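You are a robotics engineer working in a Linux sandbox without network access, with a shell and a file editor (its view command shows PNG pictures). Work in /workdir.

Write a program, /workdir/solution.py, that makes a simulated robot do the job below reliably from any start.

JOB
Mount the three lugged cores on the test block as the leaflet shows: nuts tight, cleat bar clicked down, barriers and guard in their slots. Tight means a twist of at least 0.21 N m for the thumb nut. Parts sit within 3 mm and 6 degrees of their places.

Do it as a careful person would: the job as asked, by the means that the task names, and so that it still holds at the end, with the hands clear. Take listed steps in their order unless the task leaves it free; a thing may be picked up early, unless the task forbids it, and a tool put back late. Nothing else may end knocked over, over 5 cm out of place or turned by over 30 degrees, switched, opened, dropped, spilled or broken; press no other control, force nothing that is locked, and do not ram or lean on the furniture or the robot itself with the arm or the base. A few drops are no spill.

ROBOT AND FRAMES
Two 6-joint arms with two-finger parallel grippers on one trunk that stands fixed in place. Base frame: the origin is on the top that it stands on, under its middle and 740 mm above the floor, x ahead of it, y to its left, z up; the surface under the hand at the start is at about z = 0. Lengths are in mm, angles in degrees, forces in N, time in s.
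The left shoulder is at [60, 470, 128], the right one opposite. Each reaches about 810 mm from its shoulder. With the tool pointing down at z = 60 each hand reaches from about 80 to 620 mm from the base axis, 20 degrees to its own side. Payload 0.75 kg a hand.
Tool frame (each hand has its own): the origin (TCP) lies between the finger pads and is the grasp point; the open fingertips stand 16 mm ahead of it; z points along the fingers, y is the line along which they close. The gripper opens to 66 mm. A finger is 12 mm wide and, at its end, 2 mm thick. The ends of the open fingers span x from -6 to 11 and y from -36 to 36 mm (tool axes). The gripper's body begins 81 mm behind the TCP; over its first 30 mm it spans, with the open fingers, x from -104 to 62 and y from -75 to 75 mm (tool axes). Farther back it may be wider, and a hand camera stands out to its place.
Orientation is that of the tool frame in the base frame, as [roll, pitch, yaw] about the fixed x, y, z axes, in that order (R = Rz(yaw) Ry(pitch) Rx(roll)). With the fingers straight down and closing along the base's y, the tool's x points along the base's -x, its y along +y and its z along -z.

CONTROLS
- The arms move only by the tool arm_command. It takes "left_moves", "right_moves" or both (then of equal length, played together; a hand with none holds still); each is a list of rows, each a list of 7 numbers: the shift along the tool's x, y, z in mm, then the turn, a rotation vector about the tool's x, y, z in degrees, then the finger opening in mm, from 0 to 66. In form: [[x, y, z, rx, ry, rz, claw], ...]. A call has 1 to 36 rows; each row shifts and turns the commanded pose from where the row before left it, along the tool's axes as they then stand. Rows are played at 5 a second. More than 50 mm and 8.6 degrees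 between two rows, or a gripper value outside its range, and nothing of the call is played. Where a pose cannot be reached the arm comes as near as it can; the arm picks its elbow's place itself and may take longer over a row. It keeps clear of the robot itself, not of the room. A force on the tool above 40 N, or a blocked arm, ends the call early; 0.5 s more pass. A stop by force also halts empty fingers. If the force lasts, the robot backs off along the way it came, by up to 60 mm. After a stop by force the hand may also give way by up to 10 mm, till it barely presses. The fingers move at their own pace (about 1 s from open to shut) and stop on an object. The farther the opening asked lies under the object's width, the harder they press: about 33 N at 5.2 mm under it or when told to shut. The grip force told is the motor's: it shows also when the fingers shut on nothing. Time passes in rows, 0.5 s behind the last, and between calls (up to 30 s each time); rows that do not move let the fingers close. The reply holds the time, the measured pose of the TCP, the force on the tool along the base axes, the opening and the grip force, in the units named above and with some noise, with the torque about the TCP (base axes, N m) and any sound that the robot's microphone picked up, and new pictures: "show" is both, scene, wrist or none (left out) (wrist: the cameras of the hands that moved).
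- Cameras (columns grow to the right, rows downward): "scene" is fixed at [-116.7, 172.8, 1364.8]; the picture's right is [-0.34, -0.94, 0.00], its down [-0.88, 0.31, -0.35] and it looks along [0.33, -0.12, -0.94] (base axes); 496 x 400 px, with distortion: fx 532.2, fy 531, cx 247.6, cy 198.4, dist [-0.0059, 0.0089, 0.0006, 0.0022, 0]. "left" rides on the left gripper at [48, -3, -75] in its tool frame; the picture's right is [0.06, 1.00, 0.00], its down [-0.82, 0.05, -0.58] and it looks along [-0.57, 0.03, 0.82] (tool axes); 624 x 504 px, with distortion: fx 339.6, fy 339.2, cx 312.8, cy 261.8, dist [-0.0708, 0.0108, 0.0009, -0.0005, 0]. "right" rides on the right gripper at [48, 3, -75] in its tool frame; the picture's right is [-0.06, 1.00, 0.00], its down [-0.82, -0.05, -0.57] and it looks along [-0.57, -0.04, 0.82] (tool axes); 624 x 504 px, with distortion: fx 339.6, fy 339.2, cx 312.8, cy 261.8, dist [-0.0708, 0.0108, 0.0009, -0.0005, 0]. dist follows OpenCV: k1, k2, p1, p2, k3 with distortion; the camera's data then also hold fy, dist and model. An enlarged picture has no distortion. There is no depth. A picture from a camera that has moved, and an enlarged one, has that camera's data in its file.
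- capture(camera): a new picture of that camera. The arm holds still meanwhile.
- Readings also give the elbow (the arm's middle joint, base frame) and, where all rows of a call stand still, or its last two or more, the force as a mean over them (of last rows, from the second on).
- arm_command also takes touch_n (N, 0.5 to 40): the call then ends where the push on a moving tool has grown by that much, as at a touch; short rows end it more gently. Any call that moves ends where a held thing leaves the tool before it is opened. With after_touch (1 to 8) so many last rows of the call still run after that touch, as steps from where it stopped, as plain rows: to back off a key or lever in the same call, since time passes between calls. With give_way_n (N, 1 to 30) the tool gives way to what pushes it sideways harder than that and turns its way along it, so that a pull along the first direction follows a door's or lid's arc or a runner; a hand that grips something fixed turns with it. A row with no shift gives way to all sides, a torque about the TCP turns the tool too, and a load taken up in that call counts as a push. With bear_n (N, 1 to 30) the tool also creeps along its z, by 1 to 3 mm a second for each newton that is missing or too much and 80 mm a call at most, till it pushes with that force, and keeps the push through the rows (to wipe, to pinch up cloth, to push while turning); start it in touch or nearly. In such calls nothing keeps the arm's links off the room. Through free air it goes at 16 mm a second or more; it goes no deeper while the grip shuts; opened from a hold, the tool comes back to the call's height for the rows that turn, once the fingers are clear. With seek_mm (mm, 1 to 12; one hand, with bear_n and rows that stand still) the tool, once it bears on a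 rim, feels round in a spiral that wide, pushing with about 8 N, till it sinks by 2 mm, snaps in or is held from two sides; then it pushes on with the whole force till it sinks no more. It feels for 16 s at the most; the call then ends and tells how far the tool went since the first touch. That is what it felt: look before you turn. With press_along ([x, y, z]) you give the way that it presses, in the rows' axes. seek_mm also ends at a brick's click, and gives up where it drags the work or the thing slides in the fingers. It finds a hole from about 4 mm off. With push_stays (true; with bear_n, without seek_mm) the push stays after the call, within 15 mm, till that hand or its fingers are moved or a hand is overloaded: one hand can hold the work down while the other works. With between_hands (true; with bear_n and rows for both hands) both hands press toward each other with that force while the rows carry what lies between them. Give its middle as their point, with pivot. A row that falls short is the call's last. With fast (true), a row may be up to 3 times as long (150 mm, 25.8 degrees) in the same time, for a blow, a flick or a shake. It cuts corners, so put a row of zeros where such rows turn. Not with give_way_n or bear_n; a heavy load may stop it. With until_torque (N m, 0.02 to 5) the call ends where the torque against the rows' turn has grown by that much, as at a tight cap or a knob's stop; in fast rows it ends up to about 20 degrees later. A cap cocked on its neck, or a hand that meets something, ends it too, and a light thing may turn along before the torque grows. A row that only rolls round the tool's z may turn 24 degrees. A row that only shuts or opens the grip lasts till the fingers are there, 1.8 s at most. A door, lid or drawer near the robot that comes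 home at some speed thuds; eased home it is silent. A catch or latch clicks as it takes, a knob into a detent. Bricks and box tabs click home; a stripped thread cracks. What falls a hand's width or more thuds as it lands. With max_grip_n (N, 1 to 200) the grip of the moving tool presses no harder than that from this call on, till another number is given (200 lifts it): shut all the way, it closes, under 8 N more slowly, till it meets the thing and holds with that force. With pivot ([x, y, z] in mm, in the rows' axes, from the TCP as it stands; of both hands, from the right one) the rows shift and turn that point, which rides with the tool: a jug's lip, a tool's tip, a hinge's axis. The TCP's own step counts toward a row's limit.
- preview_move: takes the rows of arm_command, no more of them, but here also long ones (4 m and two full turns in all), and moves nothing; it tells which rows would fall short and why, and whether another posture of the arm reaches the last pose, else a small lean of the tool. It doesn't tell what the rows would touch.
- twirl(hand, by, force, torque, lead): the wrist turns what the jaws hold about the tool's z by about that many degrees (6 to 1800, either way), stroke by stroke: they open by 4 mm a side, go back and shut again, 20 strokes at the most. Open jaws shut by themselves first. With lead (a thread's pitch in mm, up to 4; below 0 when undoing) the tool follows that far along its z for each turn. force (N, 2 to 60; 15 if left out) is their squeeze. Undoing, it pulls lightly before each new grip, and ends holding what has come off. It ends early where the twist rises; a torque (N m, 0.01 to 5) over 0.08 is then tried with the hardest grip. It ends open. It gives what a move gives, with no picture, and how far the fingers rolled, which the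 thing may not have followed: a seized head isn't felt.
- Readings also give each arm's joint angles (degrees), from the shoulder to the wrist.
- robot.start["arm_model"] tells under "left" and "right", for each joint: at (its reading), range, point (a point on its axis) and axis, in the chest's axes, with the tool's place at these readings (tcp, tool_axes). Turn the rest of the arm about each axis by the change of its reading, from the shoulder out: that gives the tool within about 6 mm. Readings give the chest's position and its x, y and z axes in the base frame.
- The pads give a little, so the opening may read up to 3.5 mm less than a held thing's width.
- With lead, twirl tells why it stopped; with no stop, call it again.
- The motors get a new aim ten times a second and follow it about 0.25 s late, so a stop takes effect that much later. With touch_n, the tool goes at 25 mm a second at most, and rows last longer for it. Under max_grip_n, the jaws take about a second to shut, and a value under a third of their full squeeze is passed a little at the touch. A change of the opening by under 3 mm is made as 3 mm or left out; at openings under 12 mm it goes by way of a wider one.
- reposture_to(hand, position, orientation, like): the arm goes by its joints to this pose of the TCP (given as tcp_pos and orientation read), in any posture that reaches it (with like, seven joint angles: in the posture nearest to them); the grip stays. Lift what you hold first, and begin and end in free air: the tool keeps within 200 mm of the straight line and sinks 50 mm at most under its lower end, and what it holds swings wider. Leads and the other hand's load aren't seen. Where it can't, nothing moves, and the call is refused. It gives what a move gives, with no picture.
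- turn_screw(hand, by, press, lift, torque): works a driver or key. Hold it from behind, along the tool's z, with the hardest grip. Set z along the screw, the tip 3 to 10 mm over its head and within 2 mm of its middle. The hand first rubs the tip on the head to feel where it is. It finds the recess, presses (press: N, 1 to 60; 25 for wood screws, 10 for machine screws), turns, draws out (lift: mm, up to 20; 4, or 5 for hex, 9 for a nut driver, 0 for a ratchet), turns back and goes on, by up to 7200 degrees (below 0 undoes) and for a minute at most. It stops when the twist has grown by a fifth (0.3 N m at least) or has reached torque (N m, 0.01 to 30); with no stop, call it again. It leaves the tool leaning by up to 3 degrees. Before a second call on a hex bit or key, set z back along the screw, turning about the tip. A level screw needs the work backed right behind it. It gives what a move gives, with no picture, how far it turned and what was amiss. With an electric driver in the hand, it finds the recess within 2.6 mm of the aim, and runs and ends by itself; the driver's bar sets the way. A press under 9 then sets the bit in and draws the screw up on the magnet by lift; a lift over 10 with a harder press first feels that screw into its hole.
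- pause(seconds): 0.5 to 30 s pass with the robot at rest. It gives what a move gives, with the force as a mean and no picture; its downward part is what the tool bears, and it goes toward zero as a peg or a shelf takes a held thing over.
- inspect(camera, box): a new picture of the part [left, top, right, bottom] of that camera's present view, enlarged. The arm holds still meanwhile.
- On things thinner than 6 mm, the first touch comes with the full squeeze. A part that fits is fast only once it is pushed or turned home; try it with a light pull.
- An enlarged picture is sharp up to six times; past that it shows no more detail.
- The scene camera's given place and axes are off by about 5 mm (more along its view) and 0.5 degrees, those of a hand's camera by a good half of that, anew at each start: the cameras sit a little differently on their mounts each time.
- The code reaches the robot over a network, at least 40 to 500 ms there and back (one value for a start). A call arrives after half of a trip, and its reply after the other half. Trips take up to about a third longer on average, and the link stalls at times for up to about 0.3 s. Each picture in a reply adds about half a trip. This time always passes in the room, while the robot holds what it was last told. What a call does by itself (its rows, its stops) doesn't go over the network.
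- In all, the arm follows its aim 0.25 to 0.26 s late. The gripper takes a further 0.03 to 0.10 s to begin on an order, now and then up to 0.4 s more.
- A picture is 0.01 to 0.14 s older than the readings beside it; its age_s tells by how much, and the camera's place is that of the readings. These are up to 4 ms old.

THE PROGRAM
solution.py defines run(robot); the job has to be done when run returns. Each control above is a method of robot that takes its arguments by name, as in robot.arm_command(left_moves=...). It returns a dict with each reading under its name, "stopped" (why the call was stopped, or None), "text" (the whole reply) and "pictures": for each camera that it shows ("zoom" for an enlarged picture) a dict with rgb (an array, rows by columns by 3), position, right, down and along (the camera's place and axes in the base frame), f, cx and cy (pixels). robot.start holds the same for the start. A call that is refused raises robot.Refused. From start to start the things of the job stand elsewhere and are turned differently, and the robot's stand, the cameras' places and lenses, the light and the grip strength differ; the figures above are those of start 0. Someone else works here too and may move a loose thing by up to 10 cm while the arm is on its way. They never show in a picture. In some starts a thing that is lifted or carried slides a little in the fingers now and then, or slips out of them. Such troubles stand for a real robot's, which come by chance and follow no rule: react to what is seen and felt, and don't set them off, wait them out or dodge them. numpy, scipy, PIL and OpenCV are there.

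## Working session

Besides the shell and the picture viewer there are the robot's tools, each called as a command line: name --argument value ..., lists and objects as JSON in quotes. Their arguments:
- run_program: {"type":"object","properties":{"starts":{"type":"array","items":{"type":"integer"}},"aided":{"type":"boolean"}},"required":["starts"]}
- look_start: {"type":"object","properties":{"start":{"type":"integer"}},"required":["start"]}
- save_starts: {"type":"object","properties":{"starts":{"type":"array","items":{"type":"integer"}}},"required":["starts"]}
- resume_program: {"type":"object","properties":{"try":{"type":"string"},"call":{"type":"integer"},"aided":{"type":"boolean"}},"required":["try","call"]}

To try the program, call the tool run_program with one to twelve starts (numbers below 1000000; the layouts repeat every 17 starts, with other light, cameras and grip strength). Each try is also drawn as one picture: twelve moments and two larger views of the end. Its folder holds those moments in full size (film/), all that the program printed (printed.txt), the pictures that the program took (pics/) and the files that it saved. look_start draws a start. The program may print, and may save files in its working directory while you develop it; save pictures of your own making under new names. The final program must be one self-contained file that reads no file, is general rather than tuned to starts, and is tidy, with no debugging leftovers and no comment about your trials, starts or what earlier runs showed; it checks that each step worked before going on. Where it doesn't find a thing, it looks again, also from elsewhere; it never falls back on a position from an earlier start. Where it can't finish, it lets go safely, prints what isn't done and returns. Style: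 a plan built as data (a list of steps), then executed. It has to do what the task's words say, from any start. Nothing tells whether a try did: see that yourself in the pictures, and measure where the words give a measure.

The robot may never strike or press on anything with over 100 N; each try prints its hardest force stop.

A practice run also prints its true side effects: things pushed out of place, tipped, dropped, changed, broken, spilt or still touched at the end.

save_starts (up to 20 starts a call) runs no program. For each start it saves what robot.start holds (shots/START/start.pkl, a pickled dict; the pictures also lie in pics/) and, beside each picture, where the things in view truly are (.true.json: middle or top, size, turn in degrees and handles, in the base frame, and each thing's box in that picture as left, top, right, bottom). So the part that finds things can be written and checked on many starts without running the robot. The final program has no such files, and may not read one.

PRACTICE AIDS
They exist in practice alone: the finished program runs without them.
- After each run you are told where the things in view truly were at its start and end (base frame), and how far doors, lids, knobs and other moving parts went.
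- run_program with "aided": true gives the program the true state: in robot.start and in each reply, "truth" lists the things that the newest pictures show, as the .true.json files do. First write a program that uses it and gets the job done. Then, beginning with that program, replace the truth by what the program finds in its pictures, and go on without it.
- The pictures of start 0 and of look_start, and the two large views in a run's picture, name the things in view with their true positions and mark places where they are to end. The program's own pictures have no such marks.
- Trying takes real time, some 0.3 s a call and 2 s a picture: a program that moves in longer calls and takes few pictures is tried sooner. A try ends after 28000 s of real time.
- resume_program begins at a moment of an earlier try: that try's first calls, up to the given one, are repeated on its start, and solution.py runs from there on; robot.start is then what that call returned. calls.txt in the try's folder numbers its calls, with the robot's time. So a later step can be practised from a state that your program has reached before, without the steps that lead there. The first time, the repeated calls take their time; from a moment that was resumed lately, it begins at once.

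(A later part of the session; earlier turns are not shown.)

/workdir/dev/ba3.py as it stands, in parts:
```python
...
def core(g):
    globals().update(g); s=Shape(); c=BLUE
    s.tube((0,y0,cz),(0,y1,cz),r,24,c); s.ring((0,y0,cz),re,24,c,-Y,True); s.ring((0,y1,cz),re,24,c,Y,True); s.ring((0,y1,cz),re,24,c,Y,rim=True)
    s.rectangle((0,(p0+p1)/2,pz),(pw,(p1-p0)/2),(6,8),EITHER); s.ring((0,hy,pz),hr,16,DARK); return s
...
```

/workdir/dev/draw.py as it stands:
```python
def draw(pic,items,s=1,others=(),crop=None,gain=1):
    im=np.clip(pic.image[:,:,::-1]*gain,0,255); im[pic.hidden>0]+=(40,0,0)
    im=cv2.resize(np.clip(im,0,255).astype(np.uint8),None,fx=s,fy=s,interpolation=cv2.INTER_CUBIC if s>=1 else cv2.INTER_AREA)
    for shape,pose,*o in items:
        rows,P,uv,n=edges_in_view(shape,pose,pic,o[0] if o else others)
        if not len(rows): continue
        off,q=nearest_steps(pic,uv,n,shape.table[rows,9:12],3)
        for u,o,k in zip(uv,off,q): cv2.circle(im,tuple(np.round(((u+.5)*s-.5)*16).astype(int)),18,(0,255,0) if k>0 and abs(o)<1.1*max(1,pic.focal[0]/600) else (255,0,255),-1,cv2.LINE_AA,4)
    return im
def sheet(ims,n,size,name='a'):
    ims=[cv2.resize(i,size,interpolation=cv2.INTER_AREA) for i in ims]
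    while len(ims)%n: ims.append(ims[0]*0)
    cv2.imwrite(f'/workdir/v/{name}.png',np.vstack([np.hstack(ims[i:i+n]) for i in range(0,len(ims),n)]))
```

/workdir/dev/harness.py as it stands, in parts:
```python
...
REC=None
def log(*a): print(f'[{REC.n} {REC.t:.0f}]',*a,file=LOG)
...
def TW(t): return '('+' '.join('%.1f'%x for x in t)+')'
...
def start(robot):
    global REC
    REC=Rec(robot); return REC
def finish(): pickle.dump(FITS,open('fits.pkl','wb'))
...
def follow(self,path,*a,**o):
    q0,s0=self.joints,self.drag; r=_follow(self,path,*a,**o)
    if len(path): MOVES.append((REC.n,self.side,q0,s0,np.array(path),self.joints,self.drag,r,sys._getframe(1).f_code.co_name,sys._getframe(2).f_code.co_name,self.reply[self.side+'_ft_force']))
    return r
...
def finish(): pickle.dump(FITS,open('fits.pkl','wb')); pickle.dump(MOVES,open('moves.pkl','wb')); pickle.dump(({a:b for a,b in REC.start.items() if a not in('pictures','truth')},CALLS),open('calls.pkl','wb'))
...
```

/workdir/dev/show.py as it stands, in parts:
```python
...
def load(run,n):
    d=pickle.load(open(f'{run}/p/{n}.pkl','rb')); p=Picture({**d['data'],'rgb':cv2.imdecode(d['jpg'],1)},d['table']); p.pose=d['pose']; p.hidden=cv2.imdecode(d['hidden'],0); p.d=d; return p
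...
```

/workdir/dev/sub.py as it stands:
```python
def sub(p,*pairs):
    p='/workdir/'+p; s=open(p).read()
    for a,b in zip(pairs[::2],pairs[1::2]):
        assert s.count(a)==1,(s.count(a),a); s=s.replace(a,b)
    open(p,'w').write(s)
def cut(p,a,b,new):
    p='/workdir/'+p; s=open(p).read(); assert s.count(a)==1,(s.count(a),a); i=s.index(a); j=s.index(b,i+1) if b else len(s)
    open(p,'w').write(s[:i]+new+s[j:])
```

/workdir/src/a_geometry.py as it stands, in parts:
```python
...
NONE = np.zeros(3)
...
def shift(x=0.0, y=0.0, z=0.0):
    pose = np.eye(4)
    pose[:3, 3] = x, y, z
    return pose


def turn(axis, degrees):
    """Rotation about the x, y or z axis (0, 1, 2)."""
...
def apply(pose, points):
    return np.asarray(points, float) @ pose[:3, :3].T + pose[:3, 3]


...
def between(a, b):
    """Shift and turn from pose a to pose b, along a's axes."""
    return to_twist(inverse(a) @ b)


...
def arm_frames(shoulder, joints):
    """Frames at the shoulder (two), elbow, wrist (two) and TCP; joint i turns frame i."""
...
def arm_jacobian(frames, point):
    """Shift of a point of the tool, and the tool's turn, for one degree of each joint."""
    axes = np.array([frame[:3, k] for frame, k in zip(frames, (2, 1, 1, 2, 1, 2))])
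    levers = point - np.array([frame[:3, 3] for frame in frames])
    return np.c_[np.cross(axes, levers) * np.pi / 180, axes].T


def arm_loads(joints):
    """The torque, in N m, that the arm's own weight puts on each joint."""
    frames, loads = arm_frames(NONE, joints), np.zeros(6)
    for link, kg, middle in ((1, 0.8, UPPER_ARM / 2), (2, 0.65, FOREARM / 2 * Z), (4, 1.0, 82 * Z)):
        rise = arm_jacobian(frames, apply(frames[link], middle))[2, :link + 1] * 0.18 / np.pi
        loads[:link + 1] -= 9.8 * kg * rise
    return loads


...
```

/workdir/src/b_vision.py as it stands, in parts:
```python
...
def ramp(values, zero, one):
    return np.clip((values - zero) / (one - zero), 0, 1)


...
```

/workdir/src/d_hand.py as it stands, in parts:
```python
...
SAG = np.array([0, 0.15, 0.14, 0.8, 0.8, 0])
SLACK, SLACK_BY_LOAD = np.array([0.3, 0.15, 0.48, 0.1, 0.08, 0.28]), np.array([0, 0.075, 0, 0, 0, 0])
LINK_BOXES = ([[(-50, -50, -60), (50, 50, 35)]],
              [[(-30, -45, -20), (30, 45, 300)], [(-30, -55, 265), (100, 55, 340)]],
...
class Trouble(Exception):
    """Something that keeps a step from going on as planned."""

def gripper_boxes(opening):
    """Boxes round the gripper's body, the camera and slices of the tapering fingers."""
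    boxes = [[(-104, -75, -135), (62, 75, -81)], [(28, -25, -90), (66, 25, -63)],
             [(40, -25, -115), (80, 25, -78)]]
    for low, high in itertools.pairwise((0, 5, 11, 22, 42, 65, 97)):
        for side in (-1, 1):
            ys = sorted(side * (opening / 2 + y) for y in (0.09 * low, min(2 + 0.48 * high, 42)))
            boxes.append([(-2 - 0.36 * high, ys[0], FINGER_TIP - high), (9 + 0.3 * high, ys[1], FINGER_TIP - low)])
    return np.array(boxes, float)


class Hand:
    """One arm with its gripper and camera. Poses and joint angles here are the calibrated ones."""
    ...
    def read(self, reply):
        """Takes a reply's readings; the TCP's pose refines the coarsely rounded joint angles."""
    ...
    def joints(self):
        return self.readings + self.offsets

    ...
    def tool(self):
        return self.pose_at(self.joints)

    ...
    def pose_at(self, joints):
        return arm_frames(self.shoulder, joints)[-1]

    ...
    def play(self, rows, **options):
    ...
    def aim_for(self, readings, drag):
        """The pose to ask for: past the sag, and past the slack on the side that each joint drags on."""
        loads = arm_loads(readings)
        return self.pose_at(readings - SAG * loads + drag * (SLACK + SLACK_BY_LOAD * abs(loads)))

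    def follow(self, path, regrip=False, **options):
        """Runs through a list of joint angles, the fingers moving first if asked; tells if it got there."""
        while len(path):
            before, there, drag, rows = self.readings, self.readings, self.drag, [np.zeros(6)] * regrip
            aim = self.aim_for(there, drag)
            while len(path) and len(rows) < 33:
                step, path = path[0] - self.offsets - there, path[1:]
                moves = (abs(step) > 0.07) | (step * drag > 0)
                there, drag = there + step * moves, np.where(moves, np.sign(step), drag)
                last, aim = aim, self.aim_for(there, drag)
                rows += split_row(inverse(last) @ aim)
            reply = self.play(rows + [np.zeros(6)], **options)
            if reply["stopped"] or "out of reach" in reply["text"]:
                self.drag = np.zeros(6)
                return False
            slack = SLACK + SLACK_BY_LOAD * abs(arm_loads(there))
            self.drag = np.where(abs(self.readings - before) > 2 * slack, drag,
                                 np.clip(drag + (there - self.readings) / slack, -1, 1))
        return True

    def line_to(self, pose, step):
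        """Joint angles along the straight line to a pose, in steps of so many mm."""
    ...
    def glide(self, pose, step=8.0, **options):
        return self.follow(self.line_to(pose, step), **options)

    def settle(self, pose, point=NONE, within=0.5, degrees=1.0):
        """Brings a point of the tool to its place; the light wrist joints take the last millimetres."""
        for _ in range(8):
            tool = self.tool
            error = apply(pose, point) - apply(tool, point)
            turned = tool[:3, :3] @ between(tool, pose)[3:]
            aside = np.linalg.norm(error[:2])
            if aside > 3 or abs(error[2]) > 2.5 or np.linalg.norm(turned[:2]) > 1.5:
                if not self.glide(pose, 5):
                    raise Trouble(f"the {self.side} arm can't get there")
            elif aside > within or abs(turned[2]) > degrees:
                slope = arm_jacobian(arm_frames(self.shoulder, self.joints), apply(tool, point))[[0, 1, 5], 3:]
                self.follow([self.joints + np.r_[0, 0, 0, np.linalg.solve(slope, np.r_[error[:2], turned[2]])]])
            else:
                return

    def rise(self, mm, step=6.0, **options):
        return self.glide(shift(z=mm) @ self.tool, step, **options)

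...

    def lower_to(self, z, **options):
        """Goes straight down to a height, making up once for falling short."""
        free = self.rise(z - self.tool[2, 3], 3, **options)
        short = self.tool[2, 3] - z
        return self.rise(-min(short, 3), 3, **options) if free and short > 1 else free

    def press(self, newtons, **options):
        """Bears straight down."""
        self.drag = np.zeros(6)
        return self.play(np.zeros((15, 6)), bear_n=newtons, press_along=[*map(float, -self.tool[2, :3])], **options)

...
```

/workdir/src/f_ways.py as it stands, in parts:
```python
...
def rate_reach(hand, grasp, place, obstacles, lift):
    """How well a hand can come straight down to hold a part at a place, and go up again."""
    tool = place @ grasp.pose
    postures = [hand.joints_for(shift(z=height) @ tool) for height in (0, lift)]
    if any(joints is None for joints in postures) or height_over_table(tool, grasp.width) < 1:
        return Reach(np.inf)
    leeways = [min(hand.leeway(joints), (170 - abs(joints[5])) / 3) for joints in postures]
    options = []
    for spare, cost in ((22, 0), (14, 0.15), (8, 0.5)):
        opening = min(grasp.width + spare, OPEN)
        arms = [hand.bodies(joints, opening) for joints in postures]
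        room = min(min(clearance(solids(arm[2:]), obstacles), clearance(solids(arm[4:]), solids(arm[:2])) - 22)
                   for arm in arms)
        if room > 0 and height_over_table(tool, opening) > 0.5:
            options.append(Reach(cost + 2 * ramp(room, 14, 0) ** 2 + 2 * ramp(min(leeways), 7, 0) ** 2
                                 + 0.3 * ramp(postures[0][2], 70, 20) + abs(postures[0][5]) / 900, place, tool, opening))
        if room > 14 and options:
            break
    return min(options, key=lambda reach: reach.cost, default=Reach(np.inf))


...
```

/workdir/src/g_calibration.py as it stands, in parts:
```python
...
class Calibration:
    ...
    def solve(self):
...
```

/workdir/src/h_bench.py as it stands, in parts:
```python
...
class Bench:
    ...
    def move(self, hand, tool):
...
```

```bash
cd /workdir; cut -d']' -f2- runs/029_start8/log.txt | cut -c1-200
```

```text
 at [55.05 30.17 61.98 -0.19 85.01  0.12] [353.84 -50.77 146.64]
 zero
   q2 -0.02 -0.08 -0.08 -0.10 -0.14 -0.17
   q3  0.01  0.09  0.10  0.12  0.15  0.20
   q4  0.00 -0.01 -0.01 -0.02 -0.02 -0.01
   q5 -0.01 -0.02 -0.01 -0.02 -0.02 -0.05
   q6  0.00  0.01  0.02 -0.02 -0.02 -0.02
 tiny
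   q2 -0.01 -0.02 -0.04 -0.08 -0.09 -0.10 -0.11 -0.15 -0.15 -0.18
   q3  0.00  0.00  0.01  0.09  0.09  0.10  0.10  0.12  0.12  0.11
   q4  0.00  0.00  0.01  0.01  0.01  0.01  0.01 -0.00  0.03  0.04
   q5  0.01  0.02  0.03 -0.02 -0.01 -0.00  0.01  0.00  0.01  0.02
   q6  0.00  0.01  0.01  0.01  0.01 -0.09 -0.09 -0.08 -0.08 -0.08
 roll wig 1.2
   q2 -0.02 -0.03 -0.08 -0.08 -0.10 -0.11 -0.14 -0.13 -0.16 -0.17 -0.20 -0.18 -0.21 -0.23
   q3  0.02 -0.01  0.01  0.02  0.03  0.03  0.01  0.02  0.05  0.03  0.04  0.01  0.11  0.11
   q4  0.05  0.06  0.16  0.17 -0.04  0.06  0.06 -0.05 -0.04 -0.03  0.07  0.07  0.06  0.06
   q5  0.02  0.08  0.15 -0.20  0.01  0.11 -0.17  0.13 -0.04  0.13  0.14 -0.31 -0.49 -0.11
   q6  0.16  0.07  0.09  0.11  0.38  0.17  0.08  0.27  0.17  0.22  0.08  0.08 -0.03  0.07
 roll wig 5
   q2 -0.01 -0.04 -0.04 -0.06 -0.09 -0.09 -0.09 -0.11 -0.08 -0.07 -0.09 -0.11 -0.12 -0.15
   q3 -0.01  0.09  0.09  0.10  0.09  0.11  0.09  0.08 -0.02 -0.08 -0.07 -0.06 -0.03 -0.00
   q4  0.00 -0.09  0.01  0.01  0.01 -0.09 -0.10 -0.09 -0.20 -0.00 -0.07 -0.02 -0.01 -0.00
   q5  0.14 -0.28 -0.18  0.20 -0.21 -0.18  0.02  0.30  0.11  0.42  0.43 -0.25  0.11 -0.07
   q6  0.10 -0.09 -0.19 -0.09 -0.09  0.02 -0.02  0.11  0.03 -0.08  0.29  0.08  0.19  0.02
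 z wig 2
   q2  0.01  0.01 -0.01 -0.02 -0.03 -0.05 -0.05 -0.03 -0.00 -0.01 -0.02 -0.03 -0.03 -0.03
   q3 -0.01 -0.02 -0.04 -0.04 -0.02  0.00 -0.01 -0.03 -0.08 -0.08 -0.08 -0.08 -0.11 -0.08
   q4 -0.06 -0.05 -0.09 -0.09 -0.09 -0.08 -0.09 -0.08 -0.08 -0.08 -0.08 -0.08 -0.09 -0.09
   q5  0.09  0.29  0.26  0.22  0.15  0.17  0.26  0.24  0.27  0.28  0.29  0.29  0.15  0.09
   q6  0.01  0.01 -0.09 -0.08 -0.09 -0.08 -0.08 -0.08 -0.08 -0.08 -0.08 -0.08 -0.11 -0.11
 x stair .1
   q2 -0.03 -0.03 -0.03 -0.02 -0.03 -0.03 -0.03 -0.05 -0.05 -0.08 -0.07 -0.07 -0.10 -0.10 -0.11 -0.11 -0.11 -0.17 -0.21 -0.22 -0.21 -0.24 -0.25 -0.26 -0.26 -0.32 -0.32 -0.33 -0.34 -0.34
   q3  0.06  0.07  0.07  0.08  0.08  0.08  0.08  0.14  0.15  0.17  0.17  0.19  0.25  0.25  0.25  0.28  0.29  0.49  0.57  0.59  0.60  0.66  0.67  0.69  0.69  0.78  0.79  0.78  0.80  0.80
   q4 -0.00  0.00  0.00 -0.00  0.00  0.00  0.00  0.00  0.00  0.00  0.00  0.00  0.00  0.00  0.00  0.01  0.01  0.00  0.01  0.01  0.01  0.01  0.01  0.01  0.01  0.01  0.00  0.00  0.00  0.00
   q5 -0.02 -0.02 -0.02 -0.02 -0.02 -0.02 -0.02 -0.05 -0.04 -0.05 -0.03 -0.02 -0.05 -0.05 -0.04 -0.13 -0.10 -0.19 -0.23 -0.22 -0.19 -0.21 -0.20 -0.26 -0.26 -0.29 -0.29 -0.28 -0.27 -0.27
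   q6 -0.00  0.00  0.00 -0.00  0.00  0.00  0.00  0.00  0.00  0.00  0.00  0.00  0.00  0.00  0.00  0.01  0.01  0.00 -0.06 -0.06 -0.06 -0.06 -0.06 -0.06 -0.10 -0.10 -0.10 -0.10 -0.10 -0.10
 x stair .2 roll 5
   q2 -0.01 -0.07 -0.08 -0.08 -0.14 -0.17 -0.17 -0.21 -0.28 -0.29 -0.31 -0.34 -0.41 -0.46 -0.50 -0.56
   q3  0.27  0.51  0.52  0.84  0.87  0.88  0.88  0.91  1.11  1.17  1.16  1.17  1.57  1.60  1.71  1.72
   q4 -0.01  0.00  0.09  0.10  0.10  0.09  0.10  0.10  0.19 -0.00  0.10 -0.02  0.01  0.00  0.09  0.06
   q5  0.07 -0.41 -0.11 -0.60 -0.42 -0.13 -0.63 -0.19 -0.71 -0.55 -0.34 -0.58 -0.93 -0.53 -0.90 -0.52
   q6  0.40  0.11  0.19 -0.01  0.10  0.19  0.13  0.13 -0.01  0.20 -0.01  0.29  0.03  0.31  0.09 -0.10
 pitch stair .1
   q2 -0.02 -0.03 -0.06 -0.06 -0.05 -0.10 -0.08 -0.09 -0.08 -0.08 -0.06 -0.07 -0.05  0.20  0.20  0.22  0.24  0.25  0.29  0.28  0.31  0.60  0.60  0.63
   q3 -0.01 -0.01 -0.02 -0.06 -0.14 -0.13 -0.23 -0.65 -0.72 -1.01 -1.04 -1.06 -1.12 -1.73 -1.76 -1.82 -1.86 -1.87 -1.95 -1.96 -2.01 -2.51 -2.53 -2.60
   q4  0.03  0.03  0.03  0.04  0.04  0.03  0.03  0.12  0.12 -0.07 -0.07 -0.07 -0.07 -0.08 -0.08 -0.08 -0.07 -0.08 -0.07 -0.07 -0.07 -0.06 -0.06 -0.06
   q5  0.01  0.02  0.03  0.49  0.52  0.49  0.57  1.08  1.08  1.51  1.50  1.50  1.52  2.29  2.25  2.28  2.29  2.28  2.69  2.66  2.69  3.30  3.29  3.28
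   q6 -0.01 -0.01 -0.01 -0.00 -0.00 -0.01 -0.01 -0.02 -0.02 -0.01 -0.01 -0.01 -0.01 -0.02 -0.02 -0.02 -0.01 -0.01 -0.01 -0.01 -0.00 -0.00 -0.00 -0.00
 pitch stair .1 z wig 2
   q2  0.30  0.34  0.36  0.66  0.67  0.73  0.78  0.96  0.95  0.98  1.27  1.33  1.35  1.38  1.40  1.42  1.48  1.49  1.84  1.87
   q3 -0.50 -0.56 -0.62 -1.13 -1.15 -1.28 -1.34 -1.73 -1.75 -1.81 -2.27 -2.36 -2.35 -2.41 -2.52 -2.57 -2.63 -2.62 -3.16 -3.23
   q4  0.00  0.00  0.00 -0.00 -0.00 -0.04 -0.09 -0.09 -0.10 -0.10 -0.10 -0.10 -0.10 -0.09 -0.09 -0.10 -0.10 -0.11 -0.11 -0.11
   q5  0.60  0.59  0.62  1.19  1.10  1.19  1.20  1.79  1.79  1.81  2.36  2.40  2.29  2.61  2.69  2.60  2.80  2.90  3.49  3.51
   q6  0.00  0.00  0.00 -0.00 -0.01  0.00  0.01  0.01  0.01  0.00  0.00  0.01  0.01  0.01  0.01  0.00  0.00  0.02  0.02  0.02
 rx stair .1
   q1 -0.00  0.00  0.00  0.01  0.01  0.01  0.01  0.03  0.03  0.04  0.04  0.05  0.09  0.13  0.15  0.19  0.21  0.21  0.42  0.43  0.44  0.45  0.45  0.49
   q4 -0.00  0.00  0.00  0.00  0.00  0.00 -0.60 -0.59 -0.59 -0.59 -0.59 -0.58 -1.20 -1.20 -1.18 -1.20 -1.20 -1.20 -1.79 -1.79 -1.79 -1.78 -1.78 -1.80
   q6 -0.00  0.00  0.00  0.00  0.00  0.00  0.00  0.01  0.01  0.01  0.01  0.02  0.19  0.17  0.21  0.19  0.20  0.20  0.50  0.50  0.50  0.51  0.51  0.58
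```

```bash
cd /workdir
cat > /tmp/e.py <<'E'
exec(open('/workdir/dev/sub.py').read())
cut('/workdir/src/d_hand.py','    def settle(self','    def rise(self','''    def slide(self, steps, **options):
        """Steps the three big joints' aims without turning the tool's aim, which the robot only does roughly."""
        frames = arm_frames(self.shoulder, self.readings)
        slope = self.aim_for(self.readings, self.drag)[:3, :3].T @ arm_jacobian(frames, frames[4][:3, 3])[:3, :3]
        return not self.play([np.r_[slope @ step, NONE] for step in (*steps, NONE)], **options)["stopped"]

    def step_for(self, way):
        """The step of the three big joints that shifts the wrist by a vector."""
        frames = arm_frames(self.shoulder, self.joints)
        return np.linalg.solve(arm_jacobian(frames, frames[4][:3, 3])[:3, :3], way)

    def settle(self, pose, point=NONE, within=0.5, degrees=1.0):
        """Brings a point of the tool to its place, each time by the same run-up, so that friction acts alike."""
        lined_up = None
        for attempt in range(16):
            error = apply(pose, point) - apply(self.tool, point)
            turned = self.tool[:3, :3] @ between(self.tool, pose)[3:]
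            ease = 1 + attempt / 8
            if lined_up is None or np.linalg.norm(turned[:2]) > 1.2 * ease or abs(turned[2]) > degrees * ease:
                goal, back = self.line_to(pose, 1000)[-1], np.r_[RUN_UP - 2 * SLACK[:3] - (0, 1, 0), 0, -2, 0.5]
                free, lined_up = self.follow([goal - back, goal - back, goal - back / 2, goal]), False
            elif lined_up and np.linalg.norm(error[:2]) < within * ease and abs(error[2]) < ease:
                return
            else:
                steps = [self.step_for(error) - RUN_UP, NONE, RUN_UP / 2, RUN_UP / 2]
                free, lined_up = self.slide(steps), True
            if not free:
                break
        raise Trouble(f"the {self.side} arm can't get there")

''')
sub('/workdir/src/d_hand.py','LINK_BOXES = ','RUN_UP = np.array([1.0, 1.9, 2.2])\nLINK_BOXES = ')
E
python3 /tmp/e.py
cat > solution.py <<'E'
exec(open('/workdir/dev/harness.py').read())
def run(robot):
    robot=start(robot); h=Hand(robot,'right')
    pt=np.array([0,0,45.]); rng=np.random.default_rng(0)
    def where(T): return apply(h.tool,pt)-apply(T,pt)
    _sl=Hand.slide; _fo=Hand.follow
    for goal in ([55.,48,35,0,97,40],[55.,30,62,0,88,-50],[40.,5,100,10,60,100]):
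        goal=np.array(goal); h.follow(list(np.linspace(h.joints,goal,25)[1:])); T0=h.pose_at(goal)
        log('at',h.joints,h.tool[:3,3]); R=[]
        for i in range(8):
            h.slide([-RUN_UP,NONE,RUN_UP/2,RUN_UP/2]); R.append(np.r_[turn(2,-goal[0])[:3,:3]@where(T0),between(T0,h.tool)[3:]])
        for r in np.array(R).T: log('  rep',' '.join('%5.2f'%x for x in r))
        for i in range(6):
            T=shift(*rng.uniform(-6,6,3))@T0@turn(2,rng.uniform(-3,3))
            h.glide(shift(z=12)@T); n=REC.n; tr=[]
            def sl(s,*a,**k): r=_sl(s,*a,**k); tr.append('s'+TW(where(T))); return r
            def fo(s,*a,**k): r=_fo(s,*a,**k); tr.append('F'+TW(np.r_[where(T),between(T,h.tool)[3:]])); return r
            Hand.slide=sl; Hand.follow=fo
            try: h.settle(T,pt,degrees=0.5)
            except Trouble: pass
            Hand.slide=_sl; Hand.follow=_fo
            log('   ',*tr); p=where(T); d=[]
            for mm in (5,10):
                h.slide([h.step_for(-mm/2*Z)]*2); d.append(TW(turn(2,-goal[0])[:3,:3]@(where(T)-p)))
            log('    down',*d)
    finish()
E
```

```text
Traceback (most recent call last):
  File "/tmp/e.py", line 2, in <module>
    cut('/workdir/src/d_hand.py','    def settle(self','    def rise(self','''    def slide(self, steps, **options):
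    ~~~^^^^^^^^^^^^^^^^^^^^^^^^^^^^^^^^^^^^^^^^^^^^^^^^^^^^^^^^^^^^^^^^^^^^^^^^^^^^^^^^^^^^^^^^^^^^^^^^^^^^^^^^^^^^^
  File "<string>", line 7, in cut
FileNotFoundError: [Errno 2] No such file or directory: '/workdir//workdir/src/d_hand.py'
```

run_program --starts '[8]'

```text
start 8: the program crashed; ended at 0 s after 0 calls; force stops 0; side effects: none; picture: runs/030_start8/film.png
truly, at the start (base frame, mm): lugged core middle [370.0, 201.0, 9.0], turned -75.0 degrees; lugged core middle [332.0, 270.0, 9.0], turned -95.0 degrees; lugged core middle [207.0, 412.0, 9.0], turned 133.0 degrees; phase barrier middle [286.0, -214.0, 42.0], turned -110.0 degrees; phase barrier middle [266.0, -270.0, 42.0], turned -110.0 degrees; terminal guard middle [495.0, 391.0, 47.0], turned 74.0 degrees; thumb nut middle [204.0, -11.0, 9.0], turned 15.0 degrees; thumb nut middle [162.0, -244.0, 9.0], turned -93.0 degrees; thumb nut middle [172.0, -149.0, 9.0], turned 83.0 degrees; cleat bar middle [481.0, -97.0, 12.0], turned 71.0 degrees; slotted plywood holder middle [276.0, -242.0, 13.0], turned -110.0 degrees; leaflet middle [665.0, -6.0, 133.0], turned -89.0 degrees
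truly, at the end (base frame, mm): lugged core middle [370.0, 201.0, 9.0], turned -75.0 degrees; lugged core middle [332.0, 270.0, 9.0], turned -95.0 degrees; lugged core middle [207.0, 412.0, 9.0], turned 133.0 degrees; phase barrier middle [286.0, -214.0, 42.0], turned -110.0 degrees; phase barrier middle [266.0, -270.0, 42.0], turned -110.0 degrees; terminal guard middle [495.0, 391.0, 47.0], turned 74.0 degrees; thumb nut middle [204.0, -11.0, 9.0], turned 15.0 degrees; thumb nut middle [162.0, -244.0, 9.0], turned -93.0 degrees; thumb nut middle [172.0, -149.0, 9.0], turned 83.0 degrees; cleat bar middle [481.0, -97.0, 12.0], turned 71.0 degrees; slotted plywood holder middle [276.0, -242.0, 13.0], turned -110.0 degrees; leaflet middle [665.0, -6.0, 133.0], turned -89.0 degrees
Traceback (most recent call last):
  File "solution.py", line 6, in run
    _sl=Hand.slide; _fo=Hand.follow
        ^^^^^^^^^^
AttributeError: type object 'Hand' has no attribute 'slide'. Did you mean: 'glide'?
```

```bash
cd /workdir; cut -d']' -f2- runs/030_start8/log.txt | grep -v settled | cut -c1-260
```

```text
(no output)
```

```bash
cd /workdir; cat dev/sub.py; sed -i "s#'/workdir/src/#'src/#" /tmp/e.py; python3 /tmp/e.py && grep -n "def slide" src/d_hand.py
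```

```text
def sub(p,*pairs):
    p='/workdir/'+p; s=open(p).read()
    for a,b in zip(pairs[::2],pairs[1::2]):
        assert s.count(a)==1,(s.count(a),a); s=s.replace(a,b)
    open(p,'w').write(s)
def cut(p,a,b,new):
    p='/workdir/'+p; s=open(p).read(); assert s.count(a)==1,(s.count(a),a); i=s.index(a); j=s.index(b,i+1) if b else len(s)
    open(p,'w').write(s[:i]+new+s[j:])
136:    def slide(self, steps, **options):
```

run_program --starts '[8]'

```text
start 8: the program ran to its end; ended at 287 s after 156 calls; force stops 0; side effects: none; picture: runs/031_start8/film.png
truly, at the start (base frame, mm): lugged core middle [370.0, 201.0, 9.0], turned -75.0 degrees; lugged core middle [332.0, 270.0, 9.0], turned -95.0 degrees; lugged core middle [207.0, 412.0, 9.0], turned 133.0 degrees; phase barrier middle [286.0, -214.0, 42.0], turned -110.0 degrees; phase barrier middle [266.0, -270.0, 42.0], turned -110.0 degrees; terminal guard middle [495.0, 391.0, 47.0], turned 74.0 degrees; thumb nut middle [204.0, -11.0, 9.0], turned 15.0 degrees; thumb nut middle [162.0, -244.0, 9.0], turned -93.0 degrees; thumb nut middle [172.0, -149.0, 9.0], turned 83.0 degrees; cleat bar middle [481.0, -97.0, 12.0], turned 71.0 degrees; slotted plywood holder middle [276.0, -242.0, 13.0], turned -110.0 degrees; leaflet middle [665.0, -6.0, 133.0], turned -89.0 degrees
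truly, at the end (base frame, mm): lugged core middle [370.0, 201.0, 9.0], turned -75.0 degrees; lugged core middle [332.0, 270.0, 9.0], turned -95.0 degrees; lugged core middle [207.0, 412.0, 9.0], turned 133.0 degrees; phase barrier middle [286.0, -214.0, 42.0], turned -110.0 degrees; phase barrier middle [266.0, -270.0, 42.0], turned -110.0 degrees; terminal guard middle [495.0, 391.0, 47.0], turned 74.0 degrees; thumb nut middle [204.0, -11.0, 9.0], turned 15.0 degrees; thumb nut middle [162.0, -244.0, 9.0], turned -93.0 degrees; thumb nut middle [172.0, -149.0, 9.0], turned 83.0 degrees; cleat bar middle [481.0, -97.0, 12.0], turned 71.0 degrees; slotted plywood holder middle [276.0, -242.0, 13.0], turned -110.0 degrees; leaflet middle [665.0, -6.0, 133.0], turned -89.0 degrees
```

```bash
cd /workdir; cut -d']' -f2- runs/031_start8/log.txt | grep -v settled | cut -c1-260
```

```text
 at [54.91 47.98 35.3   0.09 96.81 40.11] [381.84 -11.28 119.89]
   rep  2.71  2.59  3.26  2.97  3.30  3.68  2.86  2.23
   rep -0.27 -1.13 -0.06 -1.43 -0.67 -1.09 -1.19 -1.32
   rep  0.96 -0.10  1.78  0.66  1.56  1.93 -0.63 -2.07
   rep -0.39 -0.37 -0.44 -0.37 -0.45 -0.50 -0.33 -0.21
   rep -0.36 -0.30 -0.44 -0.35 -0.41 -0.48 -0.29 -0.13
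   rep -0.43 -0.43 -0.45 -0.42 -0.46 -0.44 -0.44 -0.52
     F(-0.5 -2.1 -0.6 0.3 0.4 0.2) s(1.0 1.2 2.6) s(-1.2 0.3 0.8) s(0.0 -0.3 -0.4)
     down (1.1 0.1 -5.0) (0.4 0.2 -17.2)
     F(-0.1 0.0 -0.5 0.2 0.0 0.1) s(-0.5 -0.5 -0.3) s(-0.4 -0.6 0.4)
     down (0.5 0.3 -6.2) (0.5 0.3 -20.6)
     F(-1.3 1.1 4.5 -0.4 -0.4 0.1) s(-0.0 -1.6 -1.0) s(0.8 1.5 3.1) s(0.0 -0.5 -1.5) s(-1.0 0.5 0.4) s(0.6 -0.9 -3.0) s(-0.2 -0.9 1.4)
     down (1.0 0.4 -4.7) (-0.2 0.3 -22.0)
     F(0.0 0.8 -0.9 0.1 0.0 -0.1) s(-1.1 -1.0 -5.7) s(0.4 0.4 5.1) s(-0.2 0.3 0.7)
     down (0.5 0.1 -6.9) (-0.8 0.1 -20.9)
     F(-0.3 1.1 0.6 -0.1 -0.0 0.0) s(0.4 -0.7 -1.9) s(-0.8 0.9 0.6) s(-0.0 -1.2 -3.4) s(0.4 0.9 5.0) s(-0.9 -0.4 -0.6) s(1.3 -0.2 1.6) s(0.0 -0.2 -1.9)
     down (-0.6 -0.1 -8.7) (-1.1 0.2 -21.4)
     F(-1.7 -0.2 -3.5 0.1 0.3 -0.0) s(0.6 0.4 -1.0) s(-0.6 -0.5 -2.8) s(0.1 0.0 2.1) s(0.0 0.1 0.5)
     down (0.1 0.1 -5.3) (-0.4 0.2 -18.0)
 at [ 55.03  29.76  61.8   -0.16  88.13 -49.99] [347.95 -59.29 150.94]
   rep  0.80  1.23  1.15  0.85  0.45  0.03  0.72 -0.02
   rep -5.56 -5.33 -5.48 -6.69 -6.16 -7.37 -7.04 -6.63
   rep 15.88 16.36 15.77 15.78 14.69 14.17 14.90 14.17
   rep  1.58  1.62  1.62  1.58  1.48  1.41  1.53  1.45
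   rep -1.08 -1.10 -1.08 -1.06 -0.98 -0.95 -1.03 -0.98
   rep -0.03 -0.05 -0.08 -0.11 -0.15 -0.12 -0.08 -0.11
     F(0.2 0.7 1.6 0.4 -0.3 0.2) s(0.3 -0.6 -0.7) s(0.9 -0.2 -0.5) s(-0.3 0.0 0.5)
     down (0.7 0.1 -4.9) (0.2 0.4 -15.2)
     F(0.7 0.4 -0.5 0.4 -0.1 -0.1) s(0.6 -0.6 -0.0) s(-0.4 0.1 0.6)
     down (0.9 0.2 -4.6) (1.1 0.4 -14.0)
     F(0.3 0.4 1.4 -0.1 -0.4 0.1) s(-0.1 -0.8 0.0) s(-0.4 0.9 0.4) s(0.2 -0.1 -0.1)
     down (-0.1 0.2 -4.9) (0.4 0.3 -14.4)
     F(0.8 -1.7 -1.9 -0.0 0.5 0.2) s(1.0 0.6 2.0) s(-0.4 -0.7 -1.5) s(0.8 0.5 1.1) s(-0.4 -1.2 -0.7) s(-0.5 1.6 0.6) s(-0.0 -0.8 -0.5)
     down (0.1 0.1 -5.3) (0.0 -0.0 -14.6)
     F(0.8 0.4 -0.0 -0.0 -0.4 0.1) s(0.6 0.4 0.4) s(-0.2 -0.8 -0.5) s(0.2 0.5 0.5)
     down (-0.2 -0.1 -5.5) (-1.1 0.0 -15.4)
     F(1.9 -0.0 0.4 -0.1 0.1 0.3) s(-2.0 0.3 -0.6) s(0.8 0.3 1.3) s(-0.3 0.1 -0.1)
     down (0.2 -0.1 -6.0) (0.4 0.1 -15.4)
 at [ 40.     5.31 100.11  10.11  59.91  99.73] [ 368.03 -171.93  150.7 ]
   rep  0.37  0.19  0.29  0.09 -0.00  0.29  0.60  0.55
   rep -4.74 -4.76 -5.84 -4.58 -5.71 -4.62 -4.98 -5.15
   rep  6.43  6.77  6.06  5.56  6.12  6.06  6.48  5.94
   rep -0.83 -0.85 -0.86 -0.83 -0.84 -0.83 -0.84 -0.83
   rep  0.15  0.19  0.23  0.26  0.23  0.26  0.26  0.25
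   rep  0.41  0.53  0.80  0.64  0.75  0.63  0.66  0.71
     F(0.2 -0.2 -6.3 0.7 -0.5 -0.3) s(0.2 0.6 0.5)
     down (-0.6 -0.6 -5.6) (0.1 -0.7 -16.1)
     F(0.7 0.0 -0.2 -0.1 -0.0 0.1) s(-0.3 -0.3 0.2)
     down (0.7 -0.3 -5.1) (0.1 -0.4 -14.9)
     F(-0.9 0.7 -0.3 0.3 -0.0 0.3) s(1.0 -0.5 0.7) s(-0.9 0.6 0.5) s(1.0 -0.2 -0.8) s(-0.2 -0.4 0.3)
     down (0.2 0.1 -5.3) (0.9 0.2 -14.8)
     F(-0.1 0.5 0.4 -0.2 0.0 0.2) s(-0.3 -0.9 0.4) s(0.7 0.7 -0.6) s(-0.1 0.3 0.0)
     down (0.1 0.2 -5.0) (-0.3 -0.1 -14.6)
     F(-0.5 0.5 1.4 -0.0 0.2 0.0) s(0.0 0.5 0.2)
     down (-0.5 0.1 -5.4) (0.1 0.3 -15.3)
     F(1.6 -0.4 0.1 -0.1 -0.1 -0.1) s(-0.4 -0.6 0.3) s(0.0 0.5 0.1)
     down (0.4 -0.2 -5.6) (0.3 -0.3 -14.7)
```

```bash
cd /workdir/dev; cat core.py; cat > /tmp/j.py <<'E'
exec(open('/workdir/dev/core.py').read())
import pickle
st,calls=pickle.load(open('/workdir/runs/031_start8/calls.pkl','rb'))
h=Hand.__new__(Hand); h.side='right'; h.sign=-1; h.shoulder=np.array([60,-470.,128]); h.offsets=np.zeros(6)
np.set_printoptions(precision=2,suppress=True,linewidth=170)
prev=None
for n,k,kw,r in calls:
    rows=np.array(kw['right_moves']); h.read(r)
    if len(rows)==5 and abs(rows[:,:6].sum(0)).max()<1e-6: print(n,r['time_s'],h.readings,r['right_ft_force'])
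E
python3 /tmp/j.py | head -40
```

```text
import glob,pickle,json,time,sys
for _f in sorted(glob.glob('/workdir/src/*.py')): exec(compile(open(_f).read(),_f,'exec'))
np.set_printoptions(precision=2,suppress=True,linewidth=170)
exec(open('/workdir/dev/draw.py').read())
2 7.6 [54.94 48.28 34.3   0.07 96.9  39.52] [0.3, -1.0, 2.7]
3 9.5 [54.85 48.27 34.51  0.09 96.75 39.42] [5.1, 5.3, 4.3]
4 11.3 [54.97 48.41 33.9   0.06 97.08 39.53] [2.6, 3.3, 4.1]
5 13.2 [54.83 48.41 34.09  0.06 96.98 39.41] [5.1, 4.4, 4.4]
6 15.1 [54.89 48.43 33.89  0.09 97.07 39.44] [3.5, 4.1, 4.7]
7 16.9 [54.85 48.46 33.77  0.08 97.08 39.42] [3.2, 3.4, 4.7]
8 18.8 [54.85 48.43 34.32  0.07 96.81 39.42] [4.9, 5.4, 4.8]
9 20.6 [54.83 48.45 34.55  0.08 96.76 39.32] [0.8, -0.4, 2.0]
60 115.5 [ 54.45  28.16  62.04  -0.17  87.89 -50.57] [3.2, 2.3, 5.1]
61 117.3 [ 54.48  28.21  61.87  -0.18  87.97 -50.56] [2.6, 0.7, 4.1]
62 119.2 [ 54.47  28.21  61.98  -0.19  87.87 -50.6 ] [1.5, 1.3, 4.5]
63 121.0 [ 54.32  28.19  62.02  -0.17  87.9  -50.78] [2.0, 1.2, 5.9]
64 122.8 [ 54.39  28.22  62.17  -0.18  87.85 -50.76] [2.5, 2.5, 3.1]
65 124.7 [ 54.23  28.2   62.31  -0.15  87.8  -50.88] [3.0, 3.4, 4.2]
66 126.5 [ 54.28  28.22  62.13  -0.17  87.81 -50.8 ] [2.4, 0.1, 3.3]
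67 128.4 [ 54.32  28.13  62.41  -0.16  87.71 -50.79] [1.5, -0.3, 3.3]
113 212.0 [39.32  4.18 99.97 10.13 60.11 99.82] [1.3, 1.3, 5.4]
114 213.9 [ 39.29   4.12 100.    10.17  60.12  99.9 ] [1.9, -0.3, 3.7]
115 215.8 [ 39.1    4.16 100.09  10.29  60.01  99.92] [2.8, 0.1, 5.1]
116 217.6 [ 39.28   4.16 100.18  10.28  59.91  99.91] [1.6, -0.3, 3.6]
117 219.4 [ 39.12   4.11 100.13  10.28  60.02  99.89] [3.1, 0.1, 4.2]
118 221.3 [ 39.27   4.17 100.07  10.27  60.    99.91] [1.9, 0.8, 4.3]
119 223.1 [39.21  4.2  99.96 10.28 60.09 99.9 ] [2.7, 0.5, 3.7]
120 225.0 [ 39.2    4.23 100.03  10.28  60.01  99.92] [1.8, 0.5, 3.5]
```

```bash
cd /workdir
cat > /tmp/e.py <<'E'
exec(open('/workdir/dev/sub.py').read())
cut('src/d_hand.py','    def slide(self','    def rise(self','''    def slide(self, way, run_up=False):
        """Shifts the aim by a vector without turning it, since the robot turns an aim only roughly."""
        before, steps = self.readings, [np.linalg.solve(wrist_jacobian(self.joints), way)]
        lag = steps[0].copy()
        if run_up:
            steps = [steps[0] - RUN_UP, NONE, RUN_UP / 2, RUN_UP / 2]
        else:
            count = int(np.linalg.norm(way) / 3) + 1
            steps = [steps[0] / count] * count
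        slope = self.aim_for(before, self.drag)[:3, :3].T @ wrist_jacobian(before)
        stopped = self.play([np.r_[slope @ step, NONE] for step in (*steps, NONE)])["stopped"]
        lag += run_up * RUN_UP - (self.readings - before)[:3]
        self.drag = np.r_[np.clip(self.drag[:3] + lag / slack_at(before)[:3], -1, 1), self.drag[3:]] * (not stopped)
        return not stopped

    def settle(self, pose, point=NONE, within=0.5, degrees=1.0):
        """Brings a point of the tool to its place, each time by the same run-up, so that friction acts alike."""
        slides = None
        for ease in np.linspace(1, 3, 21):
            error = apply(pose, point) - apply(self.tool, point)
            turned = self.tool[:3, :3] @ between(self.tool, pose)[3:] / ease
            if slides is None or np.linalg.norm(turned[:2]) > min(2 * degrees, 1.5) or abs(turned[2]) > degrees:
                goal, back = self.line_to(pose, np.inf)[-1], np.array([0.3, 0.2, 0.6, 0, -0.8, 0.3])
                free, slides = self.follow([goal - back, goal - back, goal - back / 2, goal]), 0
            elif slides and np.linalg.norm(error[:2]) < within * ease and abs(error[2]) < 1.2 * np.sqrt(ease):
                return
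            else:
                free, slides = self.slide(0.6 * error, run_up=True), slides + 1
            if not free:
                break
        raise Trouble(f"the {self.side} arm can't get there")

''')
cut('src/d_hand.py','    def lower_to(self','    def press(','''    def lower_to(self, z):
        """Goes straight down to a height, making up once for falling short."""
        free = self.sink(self.tool[2, 3] - z)
        short = self.tool[2, 3] - z
        return self.sink(min(short, 3)) if free and short > 1 else free

    def sink(self, mm):
        """Goes straight down; friction holds the shoulder where it would have to turn back a little."""
        slope = wrist_jacobian(self.joints)
        step = np.linalg.solve(slope, -Z)
        return self.slide(mm * Z / (slope[2, 1:] @ np.maximum(step[1:], 0)))

''')
sub('src/d_hand.py','RUN_UP = np.array([1.0, 1.9, 2.2])','RUN_UP = np.array([0.9, 0, 1.7])',
 'SLACK, SLACK_BY_LOAD = np.array([0.3, 0.15, 0.48, 0.1, 0.08, 0.28]), np.array([0, 0.075, 0, 0, 0, 0])\n','',
 'def gripper_boxes(opening):','''def slack_at(joints):
    """By how many degrees friction lets each joint trail its aim."""
    return np.array([0.3, 0.15 + 0.075 * abs(arm_loads(joints)[1]), 0.48, 0.1, 0.08, 0.28])


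def gripper_boxes(opening):''',
 '''        loads = arm_loads(readings)
        return self.pose_at(readings - SAG * loads + drag * (SLACK + SLACK_BY_LOAD * abs(loads)))''',
 '''        return self.pose_at(readings - SAG * arm_loads(readings) + drag * slack_at(readings))''',
 'slack = SLACK + SLACK_BY_LOAD * abs(arm_loads(there))','slack = slack_at(there)')
sub('src/a_geometry.py','def arm_loads(joints):','''def wrist_jacobian(joints):
    """Shift of the wrist for one degree of each of the three big joints."""
    frames = arm_frames(NONE, joints)
    return arm_jacobian(frames, frames[4][:3, 3])[:3, :3]


def arm_loads(joints):''')
sub('src/f_ways.py','0.3 * ramp(postures[0][2], 70, 20)','1.5 * ramp(postures[0][2], 68, 24) ** 2')
E
python3 /tmp/e.py
cat > solution.py <<'E'
exec(open('/workdir/dev/harness.py').read())
def run(robot):
    robot=start(robot); h=Hand(robot,'right')
    pt=np.array([0,0,45.]); rng=np.random.default_rng(0)
    def where(T): return apply(h.tool,pt)-apply(T,pt)
    _sl=Hand.slide; _fo=Hand.follow
    for goal in ([55.,48,35,0,97,40],[55.,30,62,0,88,-50],[40.,5,100,10,60,100]):
        goal=np.array(goal); h.follow(list(np.linspace(h.joints,goal,25)[1:])); T0=h.pose_at(goal)
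        log('at',h.joints,h.tool[:3,3]); R=turn(2,-goal[0])[:3,:3]
        for i in range(8):
            T=shift(*rng.uniform(-6,6,3))@T0@turn(2,rng.uniform(-3,3))
            h.glide(shift(z=12)@T); n=REC.n; tr=[]
            def sl(s,*a,**k): r=_sl(s,*a,**k); tr.append('s'+TW(R@where(T))); return r
            def fo(s,*a,**k): r=_fo(s,*a,**k); tr.append('F'+TW(np.r_[R@where(T),between(T,h.tool)[3:]])); return r
            Hand.slide=sl; Hand.follow=fo
            try: h.settle(T,pt,degrees=0.3 if i%2 else 1)
            except Trouble: pass
            Hand.slide=_sl; Hand.follow=_fo
            log('   ',*tr); d=[]; z=where(T)[2]
            for mm in (7,10):
                h.sink(mm); d.append(TW(R@where(T)-z*Z))
            log('        down',*d,TW(between(T,h.tool)[3:]))
    finish()
E
python3 -c "
exec(open('/workdir/dev/core.py').read())"
```

```text
(no output)
```

run_program --starts '[8]'

```text
start 8: the program ran to its end; ended at 305 s after 162 calls; force stops 0; side effects: none; picture: runs/032_start8/film.png
truly, at the start (base frame, mm): lugged core middle [370.0, 201.0, 9.0], turned -75.0 degrees; lugged core middle [332.0, 270.0, 9.0], turned -95.0 degrees; lugged core middle [207.0, 412.0, 9.0], turned 133.0 degrees; phase barrier middle [286.0, -214.0, 42.0], turned -110.0 degrees; phase barrier middle [266.0, -270.0, 42.0], turned -110.0 degrees; terminal guard middle [495.0, 391.0, 47.0], turned 74.0 degrees; thumb nut middle [204.0, -11.0, 9.0], turned 15.0 degrees; thumb nut middle [162.0, -244.0, 9.0], turned -93.0 degrees; thumb nut middle [172.0, -149.0, 9.0], turned 83.0 degrees; cleat bar middle [481.0, -97.0, 12.0], turned 71.0 degrees; slotted plywood holder middle [276.0, -242.0, 13.0], turned -110.0 degrees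; leaflet middle [665.0, -6.0, 133.0], turned -89.0 degrees
truly, at the end (base frame, mm): lugged core middle [370.0, 201.0, 9.0], turned -75.0 degrees; lugged core middle [332.0, 270.0, 9.0], turned -95.0 degrees; lugged core middle [207.0, 412.0, 9.0], turned 133.0 degrees; phase barrier middle [286.0, -214.0, 42.0], turned -110.0 degrees; phase barrier middle [266.0, -270.0, 42.0], turned -110.0 degrees; terminal guard middle [495.0, 391.0, 47.0], turned 74.0 degrees; thumb nut middle [204.0, -11.0, 9.0], turned 15.0 degrees; thumb nut middle [162.0, -244.0, 9.0], turned -93.0 degrees; thumb nut middle [172.0, -149.0, 9.0], turned 83.0 degrees; cleat bar middle [481.0, -97.0, 12.0], turned 71.0 degrees; slotted plywood holder middle [276.0, -242.0, 13.0], turned -110.0 degrees; leaflet middle [665.0, -6.0, 133.0], turned -89.0 degrees
```

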